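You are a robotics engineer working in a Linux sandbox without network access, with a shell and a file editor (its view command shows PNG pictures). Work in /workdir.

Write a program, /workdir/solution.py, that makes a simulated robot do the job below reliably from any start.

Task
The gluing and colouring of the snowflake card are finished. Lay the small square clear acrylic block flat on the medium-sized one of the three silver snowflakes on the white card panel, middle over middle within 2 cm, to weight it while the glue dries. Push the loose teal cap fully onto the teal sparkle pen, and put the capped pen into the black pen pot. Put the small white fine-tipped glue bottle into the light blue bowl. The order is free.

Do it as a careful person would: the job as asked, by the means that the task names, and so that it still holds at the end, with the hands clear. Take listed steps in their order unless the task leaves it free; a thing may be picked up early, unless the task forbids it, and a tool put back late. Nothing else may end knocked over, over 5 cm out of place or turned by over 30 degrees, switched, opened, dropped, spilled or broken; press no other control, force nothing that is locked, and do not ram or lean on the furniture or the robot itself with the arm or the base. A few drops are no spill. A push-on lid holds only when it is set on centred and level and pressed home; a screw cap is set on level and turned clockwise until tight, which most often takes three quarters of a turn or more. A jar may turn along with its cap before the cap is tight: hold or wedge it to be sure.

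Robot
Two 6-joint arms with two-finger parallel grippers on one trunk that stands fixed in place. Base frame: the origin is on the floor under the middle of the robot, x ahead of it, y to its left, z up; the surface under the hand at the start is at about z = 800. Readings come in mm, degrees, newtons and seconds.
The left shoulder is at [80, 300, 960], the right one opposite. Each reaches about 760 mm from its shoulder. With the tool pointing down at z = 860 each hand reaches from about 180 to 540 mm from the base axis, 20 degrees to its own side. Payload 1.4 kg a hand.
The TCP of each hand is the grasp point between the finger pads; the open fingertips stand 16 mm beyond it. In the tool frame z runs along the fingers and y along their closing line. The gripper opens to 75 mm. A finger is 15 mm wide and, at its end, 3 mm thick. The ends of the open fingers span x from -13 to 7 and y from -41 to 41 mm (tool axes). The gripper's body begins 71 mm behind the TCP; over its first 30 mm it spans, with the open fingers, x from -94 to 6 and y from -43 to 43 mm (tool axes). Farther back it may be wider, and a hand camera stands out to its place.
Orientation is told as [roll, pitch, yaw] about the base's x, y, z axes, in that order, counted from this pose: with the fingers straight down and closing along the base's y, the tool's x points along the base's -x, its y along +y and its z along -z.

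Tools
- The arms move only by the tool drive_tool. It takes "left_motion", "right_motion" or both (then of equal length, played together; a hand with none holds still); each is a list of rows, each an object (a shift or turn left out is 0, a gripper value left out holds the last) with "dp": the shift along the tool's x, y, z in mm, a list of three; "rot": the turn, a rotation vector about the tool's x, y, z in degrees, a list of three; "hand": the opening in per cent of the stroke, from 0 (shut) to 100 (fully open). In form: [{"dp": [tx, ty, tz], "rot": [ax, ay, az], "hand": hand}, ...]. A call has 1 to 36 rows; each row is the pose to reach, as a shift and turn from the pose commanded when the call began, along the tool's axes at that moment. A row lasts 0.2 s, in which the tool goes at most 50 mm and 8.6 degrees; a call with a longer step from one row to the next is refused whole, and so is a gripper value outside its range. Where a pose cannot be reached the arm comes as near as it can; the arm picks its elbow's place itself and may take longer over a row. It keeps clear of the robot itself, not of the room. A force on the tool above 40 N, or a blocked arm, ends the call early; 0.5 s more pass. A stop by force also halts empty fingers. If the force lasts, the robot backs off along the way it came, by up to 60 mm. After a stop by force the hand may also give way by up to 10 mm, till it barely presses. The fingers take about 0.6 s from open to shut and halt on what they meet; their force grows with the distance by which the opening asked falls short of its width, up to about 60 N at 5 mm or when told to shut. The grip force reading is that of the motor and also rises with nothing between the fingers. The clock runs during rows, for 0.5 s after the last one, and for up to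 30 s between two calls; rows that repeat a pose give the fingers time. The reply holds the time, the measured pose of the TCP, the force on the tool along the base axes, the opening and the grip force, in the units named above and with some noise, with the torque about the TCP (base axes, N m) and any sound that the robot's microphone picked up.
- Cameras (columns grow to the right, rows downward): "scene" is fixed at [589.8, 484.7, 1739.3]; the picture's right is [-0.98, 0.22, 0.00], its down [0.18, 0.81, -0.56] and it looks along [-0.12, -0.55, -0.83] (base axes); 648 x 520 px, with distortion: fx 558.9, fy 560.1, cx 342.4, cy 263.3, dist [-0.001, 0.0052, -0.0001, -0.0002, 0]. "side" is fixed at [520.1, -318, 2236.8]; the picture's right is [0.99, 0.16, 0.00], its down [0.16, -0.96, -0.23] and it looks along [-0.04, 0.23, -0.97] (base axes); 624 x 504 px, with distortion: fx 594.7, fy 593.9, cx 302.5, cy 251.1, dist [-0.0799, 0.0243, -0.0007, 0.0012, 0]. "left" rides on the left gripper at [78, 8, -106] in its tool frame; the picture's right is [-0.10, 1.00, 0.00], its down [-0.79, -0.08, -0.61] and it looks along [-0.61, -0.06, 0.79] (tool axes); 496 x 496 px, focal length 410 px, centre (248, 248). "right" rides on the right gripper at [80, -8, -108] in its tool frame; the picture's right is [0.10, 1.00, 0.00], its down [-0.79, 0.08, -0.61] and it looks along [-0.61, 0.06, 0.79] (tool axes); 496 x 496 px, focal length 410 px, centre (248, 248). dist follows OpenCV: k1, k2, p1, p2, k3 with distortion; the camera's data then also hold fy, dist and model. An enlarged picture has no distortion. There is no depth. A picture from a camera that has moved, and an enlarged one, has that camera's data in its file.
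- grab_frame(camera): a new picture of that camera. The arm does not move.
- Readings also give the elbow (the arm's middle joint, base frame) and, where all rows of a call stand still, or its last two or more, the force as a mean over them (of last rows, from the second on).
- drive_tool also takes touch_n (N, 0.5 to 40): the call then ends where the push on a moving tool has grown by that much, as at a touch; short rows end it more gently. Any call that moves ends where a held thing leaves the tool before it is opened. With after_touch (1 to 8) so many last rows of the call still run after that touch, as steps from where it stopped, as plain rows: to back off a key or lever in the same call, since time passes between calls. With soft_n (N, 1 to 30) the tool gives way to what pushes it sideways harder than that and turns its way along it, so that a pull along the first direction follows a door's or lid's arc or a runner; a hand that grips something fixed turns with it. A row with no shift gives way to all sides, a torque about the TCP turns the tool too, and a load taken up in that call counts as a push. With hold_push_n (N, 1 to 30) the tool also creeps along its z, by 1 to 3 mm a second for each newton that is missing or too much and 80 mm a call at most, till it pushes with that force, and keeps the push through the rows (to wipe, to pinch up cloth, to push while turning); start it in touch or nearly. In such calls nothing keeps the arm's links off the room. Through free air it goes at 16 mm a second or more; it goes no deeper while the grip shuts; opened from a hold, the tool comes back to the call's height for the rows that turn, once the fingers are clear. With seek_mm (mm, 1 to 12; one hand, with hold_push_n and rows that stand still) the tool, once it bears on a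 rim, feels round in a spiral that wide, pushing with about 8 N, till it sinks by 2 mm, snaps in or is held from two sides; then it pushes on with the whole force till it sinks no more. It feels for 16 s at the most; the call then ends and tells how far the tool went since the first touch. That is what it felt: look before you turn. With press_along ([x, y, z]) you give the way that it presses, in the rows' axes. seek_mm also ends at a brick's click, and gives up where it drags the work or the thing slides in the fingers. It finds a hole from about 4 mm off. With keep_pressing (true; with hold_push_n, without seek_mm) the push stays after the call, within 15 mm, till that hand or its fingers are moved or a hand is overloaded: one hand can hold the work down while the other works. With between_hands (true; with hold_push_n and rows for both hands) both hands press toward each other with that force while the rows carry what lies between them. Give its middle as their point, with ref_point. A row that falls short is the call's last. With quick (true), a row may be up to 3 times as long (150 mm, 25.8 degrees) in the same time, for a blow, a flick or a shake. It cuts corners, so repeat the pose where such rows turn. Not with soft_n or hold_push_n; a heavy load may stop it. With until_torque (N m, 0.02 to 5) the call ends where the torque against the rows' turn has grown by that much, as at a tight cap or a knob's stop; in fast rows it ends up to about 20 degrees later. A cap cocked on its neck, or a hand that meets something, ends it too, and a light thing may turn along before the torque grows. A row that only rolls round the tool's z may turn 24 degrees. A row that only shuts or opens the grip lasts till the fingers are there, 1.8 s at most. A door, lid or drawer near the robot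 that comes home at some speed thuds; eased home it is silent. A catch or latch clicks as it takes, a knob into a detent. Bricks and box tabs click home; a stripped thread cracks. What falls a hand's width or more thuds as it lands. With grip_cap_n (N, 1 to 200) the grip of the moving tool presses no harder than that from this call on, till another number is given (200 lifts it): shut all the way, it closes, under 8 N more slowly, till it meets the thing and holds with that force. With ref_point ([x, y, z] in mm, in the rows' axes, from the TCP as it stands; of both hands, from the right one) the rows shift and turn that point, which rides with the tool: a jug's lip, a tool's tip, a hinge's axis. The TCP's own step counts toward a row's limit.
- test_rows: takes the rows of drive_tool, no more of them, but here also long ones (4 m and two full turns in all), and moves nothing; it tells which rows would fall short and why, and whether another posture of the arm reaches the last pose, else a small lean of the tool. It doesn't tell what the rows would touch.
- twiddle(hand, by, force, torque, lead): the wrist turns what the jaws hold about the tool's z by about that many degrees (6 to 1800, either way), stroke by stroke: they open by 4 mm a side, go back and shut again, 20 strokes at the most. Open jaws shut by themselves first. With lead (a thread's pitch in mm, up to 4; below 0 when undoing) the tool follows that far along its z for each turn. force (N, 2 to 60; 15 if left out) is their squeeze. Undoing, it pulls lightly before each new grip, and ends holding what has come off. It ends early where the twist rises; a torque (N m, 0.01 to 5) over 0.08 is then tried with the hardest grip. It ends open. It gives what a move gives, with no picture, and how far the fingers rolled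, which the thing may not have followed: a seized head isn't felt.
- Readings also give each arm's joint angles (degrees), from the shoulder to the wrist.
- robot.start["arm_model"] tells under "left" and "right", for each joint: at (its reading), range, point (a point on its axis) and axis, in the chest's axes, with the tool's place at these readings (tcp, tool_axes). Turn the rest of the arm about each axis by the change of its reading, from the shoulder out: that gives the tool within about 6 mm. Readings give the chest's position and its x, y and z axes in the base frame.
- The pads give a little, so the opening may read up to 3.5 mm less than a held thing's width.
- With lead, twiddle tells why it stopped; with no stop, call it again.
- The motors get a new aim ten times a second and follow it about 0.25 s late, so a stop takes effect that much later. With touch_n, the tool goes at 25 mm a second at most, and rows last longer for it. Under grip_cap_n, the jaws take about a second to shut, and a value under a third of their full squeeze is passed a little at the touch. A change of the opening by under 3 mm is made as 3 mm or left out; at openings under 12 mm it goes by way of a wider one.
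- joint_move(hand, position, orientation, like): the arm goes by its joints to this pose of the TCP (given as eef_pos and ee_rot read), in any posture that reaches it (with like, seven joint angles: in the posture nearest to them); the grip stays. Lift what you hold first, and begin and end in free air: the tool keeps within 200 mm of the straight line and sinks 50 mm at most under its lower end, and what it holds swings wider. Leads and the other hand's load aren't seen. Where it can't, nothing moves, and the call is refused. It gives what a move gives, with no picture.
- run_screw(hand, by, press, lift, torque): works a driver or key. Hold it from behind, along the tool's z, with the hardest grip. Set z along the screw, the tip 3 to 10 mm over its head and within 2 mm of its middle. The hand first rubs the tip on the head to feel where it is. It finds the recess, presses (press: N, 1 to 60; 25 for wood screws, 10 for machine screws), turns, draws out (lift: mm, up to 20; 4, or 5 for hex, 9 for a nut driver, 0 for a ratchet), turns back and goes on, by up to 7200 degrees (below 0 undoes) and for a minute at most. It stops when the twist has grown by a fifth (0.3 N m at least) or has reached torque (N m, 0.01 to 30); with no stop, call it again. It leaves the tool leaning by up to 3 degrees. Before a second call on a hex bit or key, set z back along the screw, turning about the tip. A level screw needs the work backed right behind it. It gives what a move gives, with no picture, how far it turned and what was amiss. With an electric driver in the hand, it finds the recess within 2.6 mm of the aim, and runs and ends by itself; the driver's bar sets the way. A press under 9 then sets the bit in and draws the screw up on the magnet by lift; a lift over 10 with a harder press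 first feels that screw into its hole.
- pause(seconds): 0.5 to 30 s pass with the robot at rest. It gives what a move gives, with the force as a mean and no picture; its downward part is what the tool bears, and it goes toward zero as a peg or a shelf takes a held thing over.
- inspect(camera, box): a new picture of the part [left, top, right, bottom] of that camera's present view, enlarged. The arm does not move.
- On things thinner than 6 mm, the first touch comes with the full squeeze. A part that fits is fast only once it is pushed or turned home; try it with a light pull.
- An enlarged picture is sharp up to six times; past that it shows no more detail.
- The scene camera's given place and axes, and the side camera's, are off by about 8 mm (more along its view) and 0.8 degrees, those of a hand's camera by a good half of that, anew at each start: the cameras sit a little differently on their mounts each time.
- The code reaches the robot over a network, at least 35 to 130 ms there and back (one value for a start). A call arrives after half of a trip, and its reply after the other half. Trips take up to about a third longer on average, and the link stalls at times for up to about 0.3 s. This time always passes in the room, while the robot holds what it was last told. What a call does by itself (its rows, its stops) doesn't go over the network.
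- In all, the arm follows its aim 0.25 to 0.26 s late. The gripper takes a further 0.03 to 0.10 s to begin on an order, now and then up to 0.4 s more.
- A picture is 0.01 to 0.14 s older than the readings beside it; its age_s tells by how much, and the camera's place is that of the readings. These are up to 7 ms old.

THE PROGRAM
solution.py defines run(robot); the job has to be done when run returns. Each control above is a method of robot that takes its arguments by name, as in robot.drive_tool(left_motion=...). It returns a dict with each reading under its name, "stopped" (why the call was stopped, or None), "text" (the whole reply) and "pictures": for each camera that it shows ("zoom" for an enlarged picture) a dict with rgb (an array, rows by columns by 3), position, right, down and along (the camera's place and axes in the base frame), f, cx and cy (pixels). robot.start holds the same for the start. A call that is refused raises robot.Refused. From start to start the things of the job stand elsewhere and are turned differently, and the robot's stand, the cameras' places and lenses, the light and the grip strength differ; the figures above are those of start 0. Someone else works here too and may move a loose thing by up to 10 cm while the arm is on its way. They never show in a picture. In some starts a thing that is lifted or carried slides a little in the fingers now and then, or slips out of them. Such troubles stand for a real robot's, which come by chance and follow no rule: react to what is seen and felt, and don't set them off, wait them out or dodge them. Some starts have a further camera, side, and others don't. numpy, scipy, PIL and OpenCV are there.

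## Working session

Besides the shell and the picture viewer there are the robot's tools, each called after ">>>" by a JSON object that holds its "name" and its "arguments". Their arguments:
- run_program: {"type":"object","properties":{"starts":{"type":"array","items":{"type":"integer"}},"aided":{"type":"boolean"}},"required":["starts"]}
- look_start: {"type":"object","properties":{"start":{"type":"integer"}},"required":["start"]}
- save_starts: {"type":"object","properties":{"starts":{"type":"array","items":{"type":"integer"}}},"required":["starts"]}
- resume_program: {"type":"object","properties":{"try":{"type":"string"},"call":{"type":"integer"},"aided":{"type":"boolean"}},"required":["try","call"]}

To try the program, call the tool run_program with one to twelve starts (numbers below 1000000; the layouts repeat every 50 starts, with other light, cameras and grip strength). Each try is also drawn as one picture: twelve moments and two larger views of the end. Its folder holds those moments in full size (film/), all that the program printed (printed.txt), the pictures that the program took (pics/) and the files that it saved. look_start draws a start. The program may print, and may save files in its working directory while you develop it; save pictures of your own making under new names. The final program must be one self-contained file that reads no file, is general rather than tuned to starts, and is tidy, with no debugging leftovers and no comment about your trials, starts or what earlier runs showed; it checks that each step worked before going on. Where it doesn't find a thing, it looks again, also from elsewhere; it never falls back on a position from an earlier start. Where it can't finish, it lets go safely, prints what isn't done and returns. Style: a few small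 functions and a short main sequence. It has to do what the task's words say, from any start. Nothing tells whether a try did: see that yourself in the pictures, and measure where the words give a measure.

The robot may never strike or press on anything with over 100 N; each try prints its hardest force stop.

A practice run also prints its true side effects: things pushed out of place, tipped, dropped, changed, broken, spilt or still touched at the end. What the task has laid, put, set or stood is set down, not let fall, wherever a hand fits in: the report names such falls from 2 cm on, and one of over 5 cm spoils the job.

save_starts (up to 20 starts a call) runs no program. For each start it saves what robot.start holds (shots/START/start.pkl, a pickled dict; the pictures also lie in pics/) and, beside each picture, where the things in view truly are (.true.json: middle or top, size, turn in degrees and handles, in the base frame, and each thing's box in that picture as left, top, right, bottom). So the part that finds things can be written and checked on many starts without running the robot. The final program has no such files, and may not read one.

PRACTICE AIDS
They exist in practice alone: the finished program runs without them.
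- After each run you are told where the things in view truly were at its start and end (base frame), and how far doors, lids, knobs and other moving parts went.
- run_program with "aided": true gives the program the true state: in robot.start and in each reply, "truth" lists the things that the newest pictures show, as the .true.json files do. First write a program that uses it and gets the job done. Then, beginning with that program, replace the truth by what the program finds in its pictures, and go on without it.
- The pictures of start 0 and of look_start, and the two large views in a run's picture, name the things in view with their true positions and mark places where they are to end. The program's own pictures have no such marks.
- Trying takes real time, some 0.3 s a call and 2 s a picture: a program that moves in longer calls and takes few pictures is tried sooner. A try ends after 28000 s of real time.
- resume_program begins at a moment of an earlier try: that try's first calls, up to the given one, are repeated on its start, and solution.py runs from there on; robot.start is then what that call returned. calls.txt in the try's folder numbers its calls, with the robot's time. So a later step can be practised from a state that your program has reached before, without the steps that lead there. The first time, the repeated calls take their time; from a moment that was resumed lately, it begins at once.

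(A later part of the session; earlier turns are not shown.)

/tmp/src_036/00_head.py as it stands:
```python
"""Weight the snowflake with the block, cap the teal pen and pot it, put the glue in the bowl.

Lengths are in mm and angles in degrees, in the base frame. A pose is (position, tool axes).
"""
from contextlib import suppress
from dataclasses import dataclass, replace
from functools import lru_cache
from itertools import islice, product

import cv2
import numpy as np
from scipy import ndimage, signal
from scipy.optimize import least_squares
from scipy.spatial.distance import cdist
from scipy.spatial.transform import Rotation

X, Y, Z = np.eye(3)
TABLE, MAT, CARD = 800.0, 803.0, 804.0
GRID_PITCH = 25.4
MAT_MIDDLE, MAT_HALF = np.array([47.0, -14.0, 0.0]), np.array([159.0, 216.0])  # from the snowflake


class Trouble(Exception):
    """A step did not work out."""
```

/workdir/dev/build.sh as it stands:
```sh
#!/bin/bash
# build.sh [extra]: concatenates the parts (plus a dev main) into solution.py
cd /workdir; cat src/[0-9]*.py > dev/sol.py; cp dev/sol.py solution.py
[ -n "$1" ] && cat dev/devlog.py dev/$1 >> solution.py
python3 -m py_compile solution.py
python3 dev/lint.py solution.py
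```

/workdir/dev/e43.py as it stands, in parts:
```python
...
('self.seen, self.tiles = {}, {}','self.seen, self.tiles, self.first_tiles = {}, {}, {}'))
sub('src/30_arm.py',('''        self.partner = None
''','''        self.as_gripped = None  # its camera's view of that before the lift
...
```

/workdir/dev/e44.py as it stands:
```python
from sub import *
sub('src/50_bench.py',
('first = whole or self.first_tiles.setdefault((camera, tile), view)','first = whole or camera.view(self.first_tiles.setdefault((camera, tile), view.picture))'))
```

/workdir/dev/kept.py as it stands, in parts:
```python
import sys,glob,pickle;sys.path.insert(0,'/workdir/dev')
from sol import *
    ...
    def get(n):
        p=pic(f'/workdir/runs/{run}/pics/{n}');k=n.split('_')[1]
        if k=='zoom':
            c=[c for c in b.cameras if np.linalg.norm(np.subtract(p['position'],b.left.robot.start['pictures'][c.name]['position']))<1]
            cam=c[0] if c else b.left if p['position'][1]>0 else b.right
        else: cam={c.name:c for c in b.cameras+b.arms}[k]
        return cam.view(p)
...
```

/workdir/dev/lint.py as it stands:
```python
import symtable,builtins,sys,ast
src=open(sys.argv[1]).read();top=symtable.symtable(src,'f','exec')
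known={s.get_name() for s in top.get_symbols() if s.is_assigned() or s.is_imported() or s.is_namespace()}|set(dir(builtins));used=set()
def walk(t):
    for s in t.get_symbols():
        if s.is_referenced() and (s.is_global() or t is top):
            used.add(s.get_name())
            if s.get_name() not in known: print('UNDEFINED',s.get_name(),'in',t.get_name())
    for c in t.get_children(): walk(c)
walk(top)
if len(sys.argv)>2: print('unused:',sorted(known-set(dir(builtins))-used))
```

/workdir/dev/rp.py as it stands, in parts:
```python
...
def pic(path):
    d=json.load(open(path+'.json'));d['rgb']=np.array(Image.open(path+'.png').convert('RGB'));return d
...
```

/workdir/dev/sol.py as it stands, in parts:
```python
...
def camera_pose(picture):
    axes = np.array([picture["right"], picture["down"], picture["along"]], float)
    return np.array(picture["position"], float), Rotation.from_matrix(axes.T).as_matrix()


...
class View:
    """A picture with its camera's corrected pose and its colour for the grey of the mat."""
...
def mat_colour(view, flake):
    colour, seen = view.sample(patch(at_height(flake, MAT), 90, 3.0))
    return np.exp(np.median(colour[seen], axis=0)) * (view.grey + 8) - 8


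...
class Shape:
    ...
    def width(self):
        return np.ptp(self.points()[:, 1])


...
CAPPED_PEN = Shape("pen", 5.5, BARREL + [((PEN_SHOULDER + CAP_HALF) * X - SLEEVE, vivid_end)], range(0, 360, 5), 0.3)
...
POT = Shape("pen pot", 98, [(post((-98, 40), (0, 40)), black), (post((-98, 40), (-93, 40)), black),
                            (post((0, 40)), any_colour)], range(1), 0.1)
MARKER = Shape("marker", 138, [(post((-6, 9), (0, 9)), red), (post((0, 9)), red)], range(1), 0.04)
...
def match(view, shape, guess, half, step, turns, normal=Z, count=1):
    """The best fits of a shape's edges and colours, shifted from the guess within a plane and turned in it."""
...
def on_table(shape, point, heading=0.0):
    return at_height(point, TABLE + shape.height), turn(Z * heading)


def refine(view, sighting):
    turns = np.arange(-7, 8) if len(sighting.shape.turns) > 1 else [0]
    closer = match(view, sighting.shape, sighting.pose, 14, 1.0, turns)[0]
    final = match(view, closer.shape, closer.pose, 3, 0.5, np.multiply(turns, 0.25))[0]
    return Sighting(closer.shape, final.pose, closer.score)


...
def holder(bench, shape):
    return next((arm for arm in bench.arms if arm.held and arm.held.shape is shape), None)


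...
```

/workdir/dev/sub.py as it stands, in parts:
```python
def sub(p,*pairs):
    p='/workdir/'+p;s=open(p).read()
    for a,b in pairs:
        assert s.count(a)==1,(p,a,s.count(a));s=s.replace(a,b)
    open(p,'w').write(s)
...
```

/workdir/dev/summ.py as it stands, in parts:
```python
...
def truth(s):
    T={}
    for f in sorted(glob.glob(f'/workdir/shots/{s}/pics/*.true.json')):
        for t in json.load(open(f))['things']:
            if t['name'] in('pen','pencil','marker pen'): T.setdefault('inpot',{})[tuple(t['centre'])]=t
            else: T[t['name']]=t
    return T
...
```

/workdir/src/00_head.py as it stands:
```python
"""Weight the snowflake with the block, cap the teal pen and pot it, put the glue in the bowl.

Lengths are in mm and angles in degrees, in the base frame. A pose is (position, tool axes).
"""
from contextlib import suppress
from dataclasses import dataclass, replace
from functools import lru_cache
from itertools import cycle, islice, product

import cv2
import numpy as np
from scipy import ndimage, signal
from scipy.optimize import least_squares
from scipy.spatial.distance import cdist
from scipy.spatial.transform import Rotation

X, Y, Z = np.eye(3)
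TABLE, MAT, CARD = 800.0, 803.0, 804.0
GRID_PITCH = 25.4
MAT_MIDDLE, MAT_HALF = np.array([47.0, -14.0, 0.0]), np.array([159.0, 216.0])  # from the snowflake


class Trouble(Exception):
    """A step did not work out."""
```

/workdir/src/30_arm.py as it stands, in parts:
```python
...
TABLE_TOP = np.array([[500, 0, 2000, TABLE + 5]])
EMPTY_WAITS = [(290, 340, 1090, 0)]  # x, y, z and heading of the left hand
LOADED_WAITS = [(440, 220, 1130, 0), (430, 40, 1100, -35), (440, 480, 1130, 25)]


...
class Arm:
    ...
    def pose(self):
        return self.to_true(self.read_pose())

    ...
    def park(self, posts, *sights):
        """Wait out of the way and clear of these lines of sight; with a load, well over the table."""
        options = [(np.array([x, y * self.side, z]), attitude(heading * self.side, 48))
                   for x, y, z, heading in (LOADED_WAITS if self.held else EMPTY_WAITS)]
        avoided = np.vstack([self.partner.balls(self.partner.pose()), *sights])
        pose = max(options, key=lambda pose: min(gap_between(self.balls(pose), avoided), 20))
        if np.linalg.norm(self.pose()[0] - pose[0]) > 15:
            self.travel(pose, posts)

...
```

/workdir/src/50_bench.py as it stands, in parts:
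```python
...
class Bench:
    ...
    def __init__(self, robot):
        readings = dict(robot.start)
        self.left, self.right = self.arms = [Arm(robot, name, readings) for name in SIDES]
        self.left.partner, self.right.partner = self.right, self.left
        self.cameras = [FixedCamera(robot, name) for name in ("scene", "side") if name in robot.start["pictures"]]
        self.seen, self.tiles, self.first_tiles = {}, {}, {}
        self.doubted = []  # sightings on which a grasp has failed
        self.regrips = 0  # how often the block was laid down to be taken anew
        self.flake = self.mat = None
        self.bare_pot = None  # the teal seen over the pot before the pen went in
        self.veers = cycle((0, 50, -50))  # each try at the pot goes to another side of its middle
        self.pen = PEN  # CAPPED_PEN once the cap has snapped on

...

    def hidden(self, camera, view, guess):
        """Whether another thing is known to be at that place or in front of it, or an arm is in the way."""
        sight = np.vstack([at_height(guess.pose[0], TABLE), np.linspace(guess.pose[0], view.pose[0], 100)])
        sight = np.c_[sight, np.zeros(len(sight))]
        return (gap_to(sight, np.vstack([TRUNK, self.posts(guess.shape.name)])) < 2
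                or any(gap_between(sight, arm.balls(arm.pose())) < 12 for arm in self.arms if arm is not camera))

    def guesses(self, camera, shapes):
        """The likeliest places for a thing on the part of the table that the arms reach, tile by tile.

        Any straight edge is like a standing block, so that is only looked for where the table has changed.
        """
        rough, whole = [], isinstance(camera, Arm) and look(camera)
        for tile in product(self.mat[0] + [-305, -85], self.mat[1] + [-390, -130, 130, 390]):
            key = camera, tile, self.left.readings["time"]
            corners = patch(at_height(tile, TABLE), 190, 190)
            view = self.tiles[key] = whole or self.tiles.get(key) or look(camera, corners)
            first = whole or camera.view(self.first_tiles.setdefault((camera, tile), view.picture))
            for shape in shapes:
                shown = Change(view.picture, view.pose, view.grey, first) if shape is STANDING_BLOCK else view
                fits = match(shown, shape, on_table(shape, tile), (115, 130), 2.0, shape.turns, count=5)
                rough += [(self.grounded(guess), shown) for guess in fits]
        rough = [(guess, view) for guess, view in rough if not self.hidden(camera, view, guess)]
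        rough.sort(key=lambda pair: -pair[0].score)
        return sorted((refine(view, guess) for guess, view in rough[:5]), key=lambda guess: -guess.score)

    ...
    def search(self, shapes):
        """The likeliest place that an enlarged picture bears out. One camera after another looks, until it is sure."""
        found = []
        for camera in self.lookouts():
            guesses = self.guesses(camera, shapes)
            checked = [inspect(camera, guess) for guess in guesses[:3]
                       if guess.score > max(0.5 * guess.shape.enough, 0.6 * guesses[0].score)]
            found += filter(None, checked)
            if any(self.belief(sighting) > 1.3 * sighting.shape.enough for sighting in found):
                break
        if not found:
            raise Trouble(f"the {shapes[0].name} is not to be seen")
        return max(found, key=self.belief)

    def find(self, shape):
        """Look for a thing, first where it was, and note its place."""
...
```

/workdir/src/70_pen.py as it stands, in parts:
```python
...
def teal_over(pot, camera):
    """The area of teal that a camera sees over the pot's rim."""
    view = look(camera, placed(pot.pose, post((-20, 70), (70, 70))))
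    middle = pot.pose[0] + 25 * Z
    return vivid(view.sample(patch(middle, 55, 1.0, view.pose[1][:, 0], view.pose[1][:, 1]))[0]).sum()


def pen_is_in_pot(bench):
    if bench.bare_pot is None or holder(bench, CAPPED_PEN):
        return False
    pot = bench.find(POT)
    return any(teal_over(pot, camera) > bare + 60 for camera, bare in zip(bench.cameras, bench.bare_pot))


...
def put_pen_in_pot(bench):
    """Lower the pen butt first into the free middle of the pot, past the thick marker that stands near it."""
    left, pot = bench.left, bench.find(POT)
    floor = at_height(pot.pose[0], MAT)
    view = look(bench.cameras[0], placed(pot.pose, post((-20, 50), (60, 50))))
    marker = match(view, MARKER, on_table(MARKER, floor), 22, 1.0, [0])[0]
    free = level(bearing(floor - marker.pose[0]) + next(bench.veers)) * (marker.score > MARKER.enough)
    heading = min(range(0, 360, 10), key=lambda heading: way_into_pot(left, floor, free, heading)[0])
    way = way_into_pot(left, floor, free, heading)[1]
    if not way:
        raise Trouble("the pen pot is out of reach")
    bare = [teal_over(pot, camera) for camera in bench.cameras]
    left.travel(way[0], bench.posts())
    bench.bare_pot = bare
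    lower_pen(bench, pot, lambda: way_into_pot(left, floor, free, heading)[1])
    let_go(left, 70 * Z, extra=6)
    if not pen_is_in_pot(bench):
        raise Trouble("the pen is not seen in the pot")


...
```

```bash
cd /workdir; cat > /tmp/e1.py <<'E'
import sys;sys.path.insert(0,'/workdir/dev')
from sub import sub
sub('src/00_head.py',('''# from the snowflake
''','''# from the snowflake
TABLE_EDGE = 424.0  # before the mat's middle
'''))
sub('src/30_arm.py',('''EMPTY_WAITS = [(290, 340, 1090, 0)]  # x, y, z and heading of the left hand
LOADED_WAITS = [(440, 220, 1130, 0), (430, 40, 1100, -35), (440, 480, 1130, 25)]
''','''EMPTY_WAITS = [(290, 340, 1090, 0)]  # x, y, z and heading of the left hand
LOADED_WAITS = [(440, 220, 1130, 0), (430, 40, 1100, -35), (440, 480, 1130, 25)]
'''),('''in (LOADED_WAITS if self.held else EMPTY_WAITS)]''','''in (LOADED_WAITS if self.held else EMPTY_WAITS + LOADED_WAITS)]'''))
sub('src/50_bench.py',('''        self.bare_pot = None  # the teal seen over the pot before the pen went in
        self.veers = cycle((0, 50, -50))  # each try at the pot goes to another side of its middle
''','''        self.pot_tries = 0  # how often the pen was held over the pot
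'''),
('''    def hidden(self, camera, view, guess):''','''    def overhangs(self, guess):
        return guess.pose[0][0] - guess.shape.width() / 4 < self.mat[0] - TABLE_EDGE

    def hidden(self, camera, view, guess):'''),
('''if not self.hidden(camera, view, guess)]''','''if not (self.overhangs(guess) or self.hidden(camera, view, guess))]'''),
('''> 1.3 * sighting.shape.enough for''','''> sighting.shape.enough + 0.1 for'''))
sub('src/70_pen.py',('''    if bench.bare_pot is None or holder(bench, CAPPED_PEN):
        return False
    pot = bench.find(POT)
    return any(teal_over(pot, camera) > bare + 60 for camera, bare in zip(bench.cameras, bench.bare_pot))
''','''    if not bench.pot_tries or holder(bench, CAPPED_PEN):
        return False
    pot = bench.find(POT)
    return any(teal_over(pot, camera) > 55 for camera in bench.cameras)
'''),
('''next(bench.veers))''','''(0, 50, -50)[bench.pot_tries % 3])'''),
('''    bare = [teal_over(pot, camera) for camera in bench.cameras]
''',''),('''    bench.bare_pot = bare
''','''    bench.pot_tries += 1
'''))
E
python3 /tmp/e1.py; dev/build.sh m_g.py
cat > dev/t_marker.py <<'E'
from kept import *
import re
for n in list(range(40))+list(range(50,90)):
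    T=truth(n)
    if 'pen pot' not in T: continue
    c=np.array(T['pen pot']['centre'],float);ms=[t for t in T.get('inpot',{}).values() if t['name']=='marker pen']
    if not ms: print(n,'no marker');continue
    m=ms[0];y,k=np.radians(m['yaw']),np.radians(m['tilt']);o=[]
    for cam in ('scene','side'):
        p=pic(f'/workdir/shots/{n}/pics/000_{cam}');v=View(p,camera_pose(p),np.full(3,170.))
        v.grey=mat_colour(v,np.array(T['medium silver snowflake']['centre'],float))
        pot=refine(v,match(v,POT,on_table(POT,c),24,2.0,[0])[0])
        f=match(v,MARKER,on_table(MARKER,pot.pose[0]),22,1.0,[0])[0]
        o.append(f"{cam} pot {pot.score:.2f} m {f.score:.2f} {(f.pose[0]-pot.pose[0])[:2]}")
    print(n,(np.array(m['centre'])-c)[:2],m['tilt'],*o)
E
timeout 500 python3 dev/t_marker.py
```

```text
UNDEFINED tweak in run
0 [-17.   1.] 90 scene pot 0.36 m 0.03 [-15.   3.] side pot 0.58 m 0.00 [ 20. -22.]
1 [ 1. 17.] 90 scene pot 0.64 m 0.33 [ 1. 15.] side pot 0.16 m 0.32 [ 4. 12.]
2 [-2. 17.] 90 scene pot 0.55 m 0.35 [-2. 18.] side pot 0.53 m 0.02 [-1. 17.]
3 [ -9. -14.] 90 scene pot 0.61 m 0.39 [-10. -13.] side pot 0.61 m 0.13 [ -8. -12.]
4 [ 3. 16.] 90 scene pot 0.46 m 0.26 [ 3. 16.] side pot 0.70 m 0.02 [-12. -13.]
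5 [-16.  -5.] 90 scene pot 0.33 m 0.43 [-15.  -3.] side pot 0.57 m 0.00 [-15.  -3.]
6 [-14.  -8.] 90 scene pot 0.64 m 0.19 [-15.  -6.] side pot 0.53 m 0.04 [-13.  -7.]
7 [-13. -11.] 90 scene pot 0.60 m 0.50 [-13. -10.] side pot 0.67 m 0.05 [-11. -10.]
8 [ -7. -15.] 90 scene pot 0.50 m 0.39 [ -8. -12.] side pot 0.57 m 0.23 [ -7. -16.]
9 [-12. -11.] 90 scene pot 0.43 m 0.11 [-13.  -9.] side pot 0.64 m 0.00 [ 18. -22.]
10 [  6. -15.] 90 scene pot 0.52 m 0.33 [  5. -15.] side pot 0.63 m 0.43 [  5. -16.]
11 [ 5. 16.] 90 scene pot 0.30 m 0.04 [ 4. 16.] side pot 0.51 m 0.00 [-22. -13.]
12 [ -5. -16.] 90 scene pot 0.25 m 0.33 [ -7. -13.] side pot 0.51 m 0.05 [ -4. -13.]
13 [ 7. 15.] 90 scene pot 0.24 m 0.35 [ 6. 13.] side pot 0.11 m 0.21 [ 6. 15.]
14 [10. 13.] 90 scene pot 0.53 m 0.06 [10. 13.] side pot 0.61 m 0.00 [-21. -22.]
15 [  8. -15.] 90 scene pot 0.59 m 0.39 [  4. -12.] side pot 0.37 m 0.22 [  7. -14.]
16 [-11.  13.] 90 scene pot 0.51 m 0.32 [-10.  14.] side pot 0.73 m 0.08 [-11.  11.]
17 [-11.  12.] 90 scene pot 0.53 m 0.37 [-11.  16.] side pot 0.54 m 0.27 [-8. 11.]
18 [  2. -17.] 90 scene pot 0.41 m 0.20 [  0. -15.] side pot 0.45 m 0.01 [20.  0.]
19 [16.  4.] 90 scene pot 0.47 m 0.39 [12. 10.] side pot 0.65 m 0.01 [-19.  15.]
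20 [-10. -13.] 90 scene pot 0.35 m 0.28 [ -9. -12.] side pot 0.09 m 0.00 [-12. -10.]
21 [-11.  13.] 90 scene pot 0.56 m 0.35 [-11.  13.] side pot 0.40 m 0.00 [-16. -22.]
22 [16. -3.] 90 scene pot 0.53 m 0.26 [14. -3.] side pot 0.66 m 0.26 [14. -2.]
23 [-16.  -5.] 90 scene pot 0.76 m 0.44 [-15.  -4.] side pot 0.64 m 0.01 [-15.  -3.]
24 [-14.  -9.] 90 scene pot 0.49 m 0.35 [-13.  -8.] side pot 0.07 m 0.00 [ 22. -15.]
25 [ -7. -15.] 90 scene pot 0.45 m 0.42 [ -9. -13.] side pot 0.66 m 0.00 [ 22. -11.]
26 [-15.   8.] 90 scene pot 0.50 m 0.54 [-15.   8.] side pot 0.56 m 0.02 [-14.   8.]
27 [15. -7.] 90 scene pot 0.60 m 0.49 [13. -7.] side pot 0.57 m 0.00 [ -8. -13.]
28 [15. -7.] 90 scene pot 0.43 m 0.45 [15. -7.] side pot 0.06 m 0.01 [-1.  7.]
29 [15. -7.] 90 scene pot 0.28 m 0.21 [ 13. -11.] side pot 0.36 m 0.01 [-8. -2.]
30 [ 1. 17.] 90 scene pot 0.58 m 0.35 [ 2. 18.] side pot 0.54 m 0.00 [ 1. 17.]
31 [ 1. 17.] 90 scene pot 0.64 m 0.32 [-1. 15.] side pot 0.61 m 0.15 [  2. -18.]
32 [ 2. 17.] 90 scene pot 0.55 m 0.31 [ 3. 17.] side pot 0.68 m 0.00 [ -5. -22.]
33 [  9. -14.] 90 scene pot 0.56 m 0.40 [  8. -10.] side pot 0.71 m 0.70 [  8. -15.]
34 [14. -9.] 90 scene pot 0.43 m 0.07 [11. -9.] side pot 0.61 m 0.03 [ 12. -10.]
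35 [17.  1.] 90 scene pot 0.70 m 0.42 [16.  0.] side pot 0.62 m 0.01 [-17. -15.]
36 [16. -3.] 90 scene pot 0.14 m 0.41 [15. -4.] side pot 0.53 m 0.25 [17. -5.]
37 [12. 12.] 90 scene pot 0.53 m 0.46 [10.  9.] side pot 0.43 m 0.51 [12. 10.]
38 [-16.   4.] 90 scene pot 0.36 m 0.41 [-14.   3.] side pot 0.71 m 0.33 [-15.   3.]
39 [ 11. -13.] 90 scene pot 0.10 m 0.20 [  9. -12.] side pot 0.48 m 0.36 [ 10. -13.]
50 [-17.   1.] 90 scene pot 0.63 m 0.05 [-15.   4.] side pot 0.55 m 0.21 [-15.   2.]
51 [ 1. 17.] 90 scene pot 0.53 m 0.19 [ 1. 16.] side pot 0.64 m 0.19 [ 2. 18.]
52 [-2. 17.] 90 scene pot 0.52 m 0.28 [-2. 17.] side pot 0.59 m 0.04 [ 0. 17.]
53 [ -9. -14.] 90 scene pot 0.51 m 0.54 [ -9. -12.] side pot 0.55 m 0.00 [22. -5.]
54 [ 3. 16.] 90 scene pot 0.49 m 0.33 [ 2. 18.] side pot 0.56 m 0.28 [ 3. 14.]
55 [-16.  -5.] 90 scene pot 0.68 m 0.13 [-15.  -2.] side pot 0.36 m 0.02 [  9. -21.]
56 [-14.  -8.] 90 scene pot 0.48 m 0.39 [-15.  -6.] side pot 0.63 m 0.09 [-14.  -7.]
57 [-13. -11.] 90 scene pot 0.45 m 0.53 [-14. -10.] side pot 0.65 m 0.08 [-13.  -8.]
58 [ -7. -15.] 90 scene pot 0.46 m 0.39 [ -7. -14.] side pot 0.60 m 0.32 [ -8. -16.]
59 [-12. -11.] 90 scene pot 0.54 m 0.16 [-14.  -7.] side pot 0.65 m 0.00 [-12.  -9.]
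60 [  6. -15.] 90 scene pot 0.45 m 0.46 [  3. -16.] side pot 0.56 m 0.35 [  5. -14.]
61 [ 5. 16.] 90 scene pot 0.19 m 0.42 [ 4. 16.] side pot 0.56 m 0.00 [ 5. 11.]
62 [ -5. -16.] 90 scene pot 0.44 m 0.39 [ -8. -12.] side pot 0.57 m 0.37 [ -7. -14.]
63 [ 7. 15.] 90 scene pot 0.50 m 0.53 [ 7. 13.] side pot 0.58 m 0.00 [-21. -22.]
64 [10. 13.] 90 scene pot 0.49 m 0.35 [ 8. 13.] side pot 0.64 m 0.00 [-22. -17.]
65 [  8. -15.] 90 scene pot 0.63 m 0.12 [  8. -11.] side pot 0.56 m 0.28 [  6. -14.]
66 [-11.  13.] 90 scene pot 0.53 m 0.51 [-12.  14.] side pot 0.66 m 0.01 [-16. -20.]
67 [-11.  12.] 90 scene pot 0.40 m 0.27 [-11.  12.] side pot 0.55 m 0.00 [ 21. -22.]
68 [  2. -17.] 90 scene pot 0.48 m 0.18 [  0. -14.] side pot 0.56 m 0.01 [ 22. -21.]
69 [16.  4.] 90 scene pot 0.49 m 0.14 [15.  5.] side pot 0.65 m 0.02 [15.  4.]
70 [-10. -13.] 90 scene pot 0.27 m 0.38 [-10. -12.] side pot 0.16 m 0.02 [-10. -12.]
71 [-11.  13.] 90 scene pot 0.40 m 0.29 [-10.  12.] side pot 0.58 m 0.00 [ 8. 21.]
72 [16. -3.] 90 scene pot 0.13 m 0.40 [14. -2.] side pot 0.57 m 0.16 [16. -2.]
73 [-16.  -5.] 90 scene pot 0.71 m 0.34 [-16.  -3.] side pot 0.11 m 0.00 [ 22. -18.]
74 [-14.  -9.] 90 scene pot 0.25 m 0.44 [-13.  -6.] side pot 0.44 m 0.00 [ 22. -16.]
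75 [ -7. -15.] 90 scene pot 0.48 m 0.22 [ -8. -13.] side pot 0.36 m 0.38 [ -8. -15.]
76 [-15.   8.] 90 scene pot 0.41 m 0.33 [-16.   8.] side pot 0.11 m 0.00 [ -9. -22.]
77 [15. -7.] 90 scene pot 0.63 m 0.34 [14. -8.] side pot 0.67 m 0.39 [12. -7.]
78 [15. -7.] 90 scene pot 0.29 m 0.40 [14. -8.] side pot 0.68 m 0.33 [12. -6.]
79 [15. -7.] 90 scene pot 0.43 m 0.14 [13. -8.] side pot 0.13 m 0.47 [ 16. -10.]
80 [ 1. 17.] 90 scene pot 0.45 m 0.24 [ 2. 16.] side pot 0.44 m 0.01 [ 2. 17.]
81 [ 1. 17.] 90 scene pot 0.47 m 0.32 [-1. 17.] side pot 0.59 m 0.06 [ 2. 15.]
82 [ 2. 17.] 90 scene pot 0.52 m 0.43 [ 0. 19.] side pot 0.68 m 0.07 [ 2. 15.]
83 [  9. -14.] 90 scene pot 0.64 m 0.45 [  9. -14.] side pot 0.66 m 0.31 [  7. -15.]
84 [14. -9.] 90 scene pot 0.43 m 0.10 [12. -9.] side pot 0.60 m 0.01 [15. -8.]
85 [17.  1.] 90 scene pot 0.67 m 0.43 [17.  0.] side pot 0.65 m 0.01 [-19. -10.]
86 [16. -3.] 90 scene pot 0.49 m 0.46 [14. -5.] side pot 0.36 m 0.54 [16. -4.]
87 [12. 12.] 90 scene pot 0.32 m 0.44 [10.  9.] side pot 0.06 m 0.02 [ -7. -10.]
88 [-16.   4.] 90 scene pot 0.53 m 0.37 [-14.   5.] side pot 0.64 m 0.36 [-15.   5.]
89 [ 11. -13.] 90 scene pot 0.46 m 0.21 [  8. -11.] side pot 0.61 m 0.25 [  9. -14.]
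```

```bash
cd /workdir; grep -H "MOVED" runs/0[4-6]*/log.txt | grep -v "marker\|pencil" | sed 's/runs.//;s/.log.txt: *~MOVED//' | cut -c1-150 | head -60; grep -h "pen pot" runs/*start137/log.txt | head -5; grep -h "pen pot" runs/*start117/log.txt | head -5
```

```text
042_start34 small acrylic block [469.  -6. 805.] -> [441.  36. 805.] yaw -136.0 tilt 0 between 54s and 64s
042_start50 small acrylic block [473. -34. 805.] -> [428.  24. 805.] yaw 12.0 tilt 0 between 367s and 392s
043_start33 small acrylic block [475. -35. 805.] -> [564. -59. 805.] yaw 10.0 tilt 0 between 407s and 431s
045_start58 small acrylic block [530. -54. 805.] -> [486. -83. 805.] yaw -121.0 tilt 0 between 373s and 397s
046_start70 small acrylic block [475.  83. 805.] -> [511.  37. 805.] yaw 96.0 tilt 0 between 375s and 400s
047_start122 small acrylic block [399.  65. 805.] -> [342.  44. 805.] yaw -166.0 tilt 0 between 365s and 387s
050_start101 small acrylic block [462. -12. 805.] -> [457.  74. 805.] yaw 118.0 tilt 0 between 370s and 393s
050_start34 pen pot [393. 289. 849.] -> [397. 288. 851.] yaw 154.0 tilt 4 between 465s and 475s
050_start34 pen pot [397. 288. 851.] -> [394. 289. 849.] yaw 154.0 tilt 0 between 475s and 482s
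050_start89 small acrylic block [440.  69. 805.] -> [390.  97. 805.] yaw -4.0 tilt 0 between 358s and 380s
051_start129 small acrylic block [521. -43. 805.] -> [565.  -6. 805.] yaw -3.0 tilt 0 between 97s and 109s
051_start129 medium silver snowflake [727.   3. 804.] -> [719.   7. 806.] yaw -89.0 tilt 5 between 406s and 428s
051_start129 small acrylic block [694.  15. 810.] -> [685.  20. 810.] yaw -20.0 tilt 2 between 431s and 443s
051_start129 medium silver snowflake [717.   8. 806.] -> [711.  11. 806.] yaw -89.0 tilt 4 between 431s and 443s
051_start129 small silver snowflake [769.  33. 804.] -> [750.  43. 805.] yaw -67.0 tilt 0 between 406s and 443s
051_start129 white card panel [768.  -5. 804.] -> [750.   5. 804.] yaw -129.0 tilt 0 between 406s and 443s
051_start129 large silver snowflake [784. -34. 804.] -> [767. -23. 804.] yaw -33.0 tilt 0 between 406s and 443s
051_start129 medium silver snowflake [711.  11. 806.] -> [706.  13. 805.] yaw -90.0 tilt 4 between 443s and 452s
051_start129 small silver snowflake [750.  43. 805.] -> [745.  46. 805.] yaw -67.0 tilt 0 between 443s and 452s
051_start129 white card panel [750.   5. 804.] -> [744.   9. 804.] yaw -129.0 tilt 0 between 443s and 452s
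051_start129 large silver snowflake [767. -23. 804.] -> [760. -20. 804.] yaw -33.0 tilt 0 between 443s and 452s
051_start77 small acrylic block [526. -43. 805.] -> [502.  23. 805.] yaw -52.0 tilt 0 between 430s and 455s
057_start106 small acrylic block [410.  17. 805.] -> [496. -30. 805.] yaw -109.0 tilt 0 between 375s and 401s
057_start79 small acrylic block [521. -43. 805.] -> [483. -81. 805.] yaw -4.0 tilt 0 between 404s and 430s
058_start108 small acrylic block [530. -54. 805.] -> [472. -99. 805.] yaw -126.0 tilt 0 between 41s and 49s
058_start110 small acrylic block [565. -58. 805.] -> [552.  19. 805.] yaw 145.0 tilt 0 between 419s and 442s
058_start111 small acrylic block [492.  82. 805.] -> [435.  45. 805.] yaw -119.0 tilt 0 between 438s and 461s
058_start117 small acrylic block [503. 108. 805.] -> [486.  18. 805.] yaw -70.0 tilt 0 between 215s and 225s
059_start125 small acrylic block [553.  -4. 805.] -> [477.  53. 805.] yaw 166.0 tilt 0 between 443s and 466s
060_start132 small acrylic block [468. -52. 805.] -> [471.  43. 805.] yaw 88.0 tilt 0 between 356s and 379s
060_start138 small acrylic block [475.  40. 805.] -> [513. -10. 805.] yaw -118.0 tilt 0 between 442s and 466s
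13s inspect scene pen pot@[452. 261. 898.]/0:0.68 -> pen pot@[452. 261. 898.]/0:0.65 cpu0.1
130s inspect scene pen pot@[452. 261. 898.]/0:0.65 -> pen pot@[438. 294. 898.]/0:0.12 cpu0.1
130s inspect scene pen pot@[436.  298.6 898. ]/0:0.69 -> pen pot@[435.5 298.6 898. ]/0:0.64 cpu0.1
  pen pot 0.64 [ 5.5 -0.4] 0
341s inspect scene pen pot@[435.5 298.6 898. ]/0:0.64 -> pen pot@[436.  298.6 898. ]/0:0.66 cpu0.1
12s inspect scene pen pot@[453.  282.5 898. ]/0:0.69 -> pen pot@[453.5 282.5 898. ]/0:0.63 cpu0.1
12s inspect scene pen pot@[453. 282. 898.]/0:0.60 -> pen pot@[453.5 282.5 898. ]/0:0.62 cpu0.1
145s inspect scene pen pot@[453.5 282.5 898. ]/0:0.63 -> pen pot@[458.5 314.  898. ]/0:0.32 cpu0.1
145s inspect scene pen pot@[459.1 315.1 898. ]/0:0.67 -> pen pot@[459.6 315.1 898. ]/0:0.64 cpu0.1
145s inspect scene pen pot@[459.1 315.1 898. ]/0:0.67 -> pen pot@[459.6 315.1 898. ]/0:0.64 cpu0.1
```

```bash
cd /workdir; ls dev; (cat dev/m_g.py; printf '\ndef tweak(bench):\n    """as on a start that has no side camera"""\n    del bench.cameras[1:]\n') > dev/m_ns.py; dev/build.sh m_ns.py; tail -5 solution.py
```

```text
__pycache__
build.sh
cal1.pkl
cal2.py
cal3.py
devlog.py
digest.py
e36.py
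e43.py
e44.py
evalcal.py
feas.py
fitcal.py
fl_proto.py
geo.py
k1.py
k10.py
k11.py
k12.py
k13.py
k14.py
k15.py
k16.py
k17.py
k18.py
k19.py
k2.py
k20.py
k21.py
k22.py
k23.py
k24.py
k25.py
k26.py
k27.py
k28.py
k29.py
k3.py
k30.py
k31.py
k32.py
k33.py
k34.py
k36.py
k4.py
k42.py
k42b.py
k42c.py
k42d.py
k42e.py
k42f.py
k42g.py
k43.py
k43b.py
k43c.py
k45.py
k45b.py
k46.py
k46b.py
k47.py
k47b.py
k47c.py
k47d.py
k47e.py
k47f.py
k48.py
k48b.py
k48c.py
k48d.py
k48e.py
k5.py
k51.py
k51b.py
k6.py
k7.py
k8.py
k9.py
kept.py
kin.py
lastpics.py
lint.py
m_a.py
m_b.py
m_blk.py
m_c.py
m_d.py
m_data.py
m_e.py
m_f.py
m_g.py
m_r.py
m_s.py
m_t.py
m_tmp.py
mat.pkl
mat2.pkl
matpose.py
meet.py
mk.sh
mont.py
overlay.py
plotD.py
recal.py
rp.py
showsnap.py
sol.py
sub.py
summ.py
t_det.py
t_edge.py
t_flake.py
t_flake2.py
t_hue.py
t_marker.py
t_meet.py
t_pot.py
t_scores.py
t_show.py
t_sight.py
t_tri.py
t_wide.py
views010.pkl
    LOG('CHECK slid',r,round(float(sc),2),b and (arm.pose()[1].T@(np.array(b['centre'])-arm.holding()[0]),b['tilt']));return r

def tweak(bench):
    """as on a start that has no side camera"""
    del bench.cameras[1:]
```

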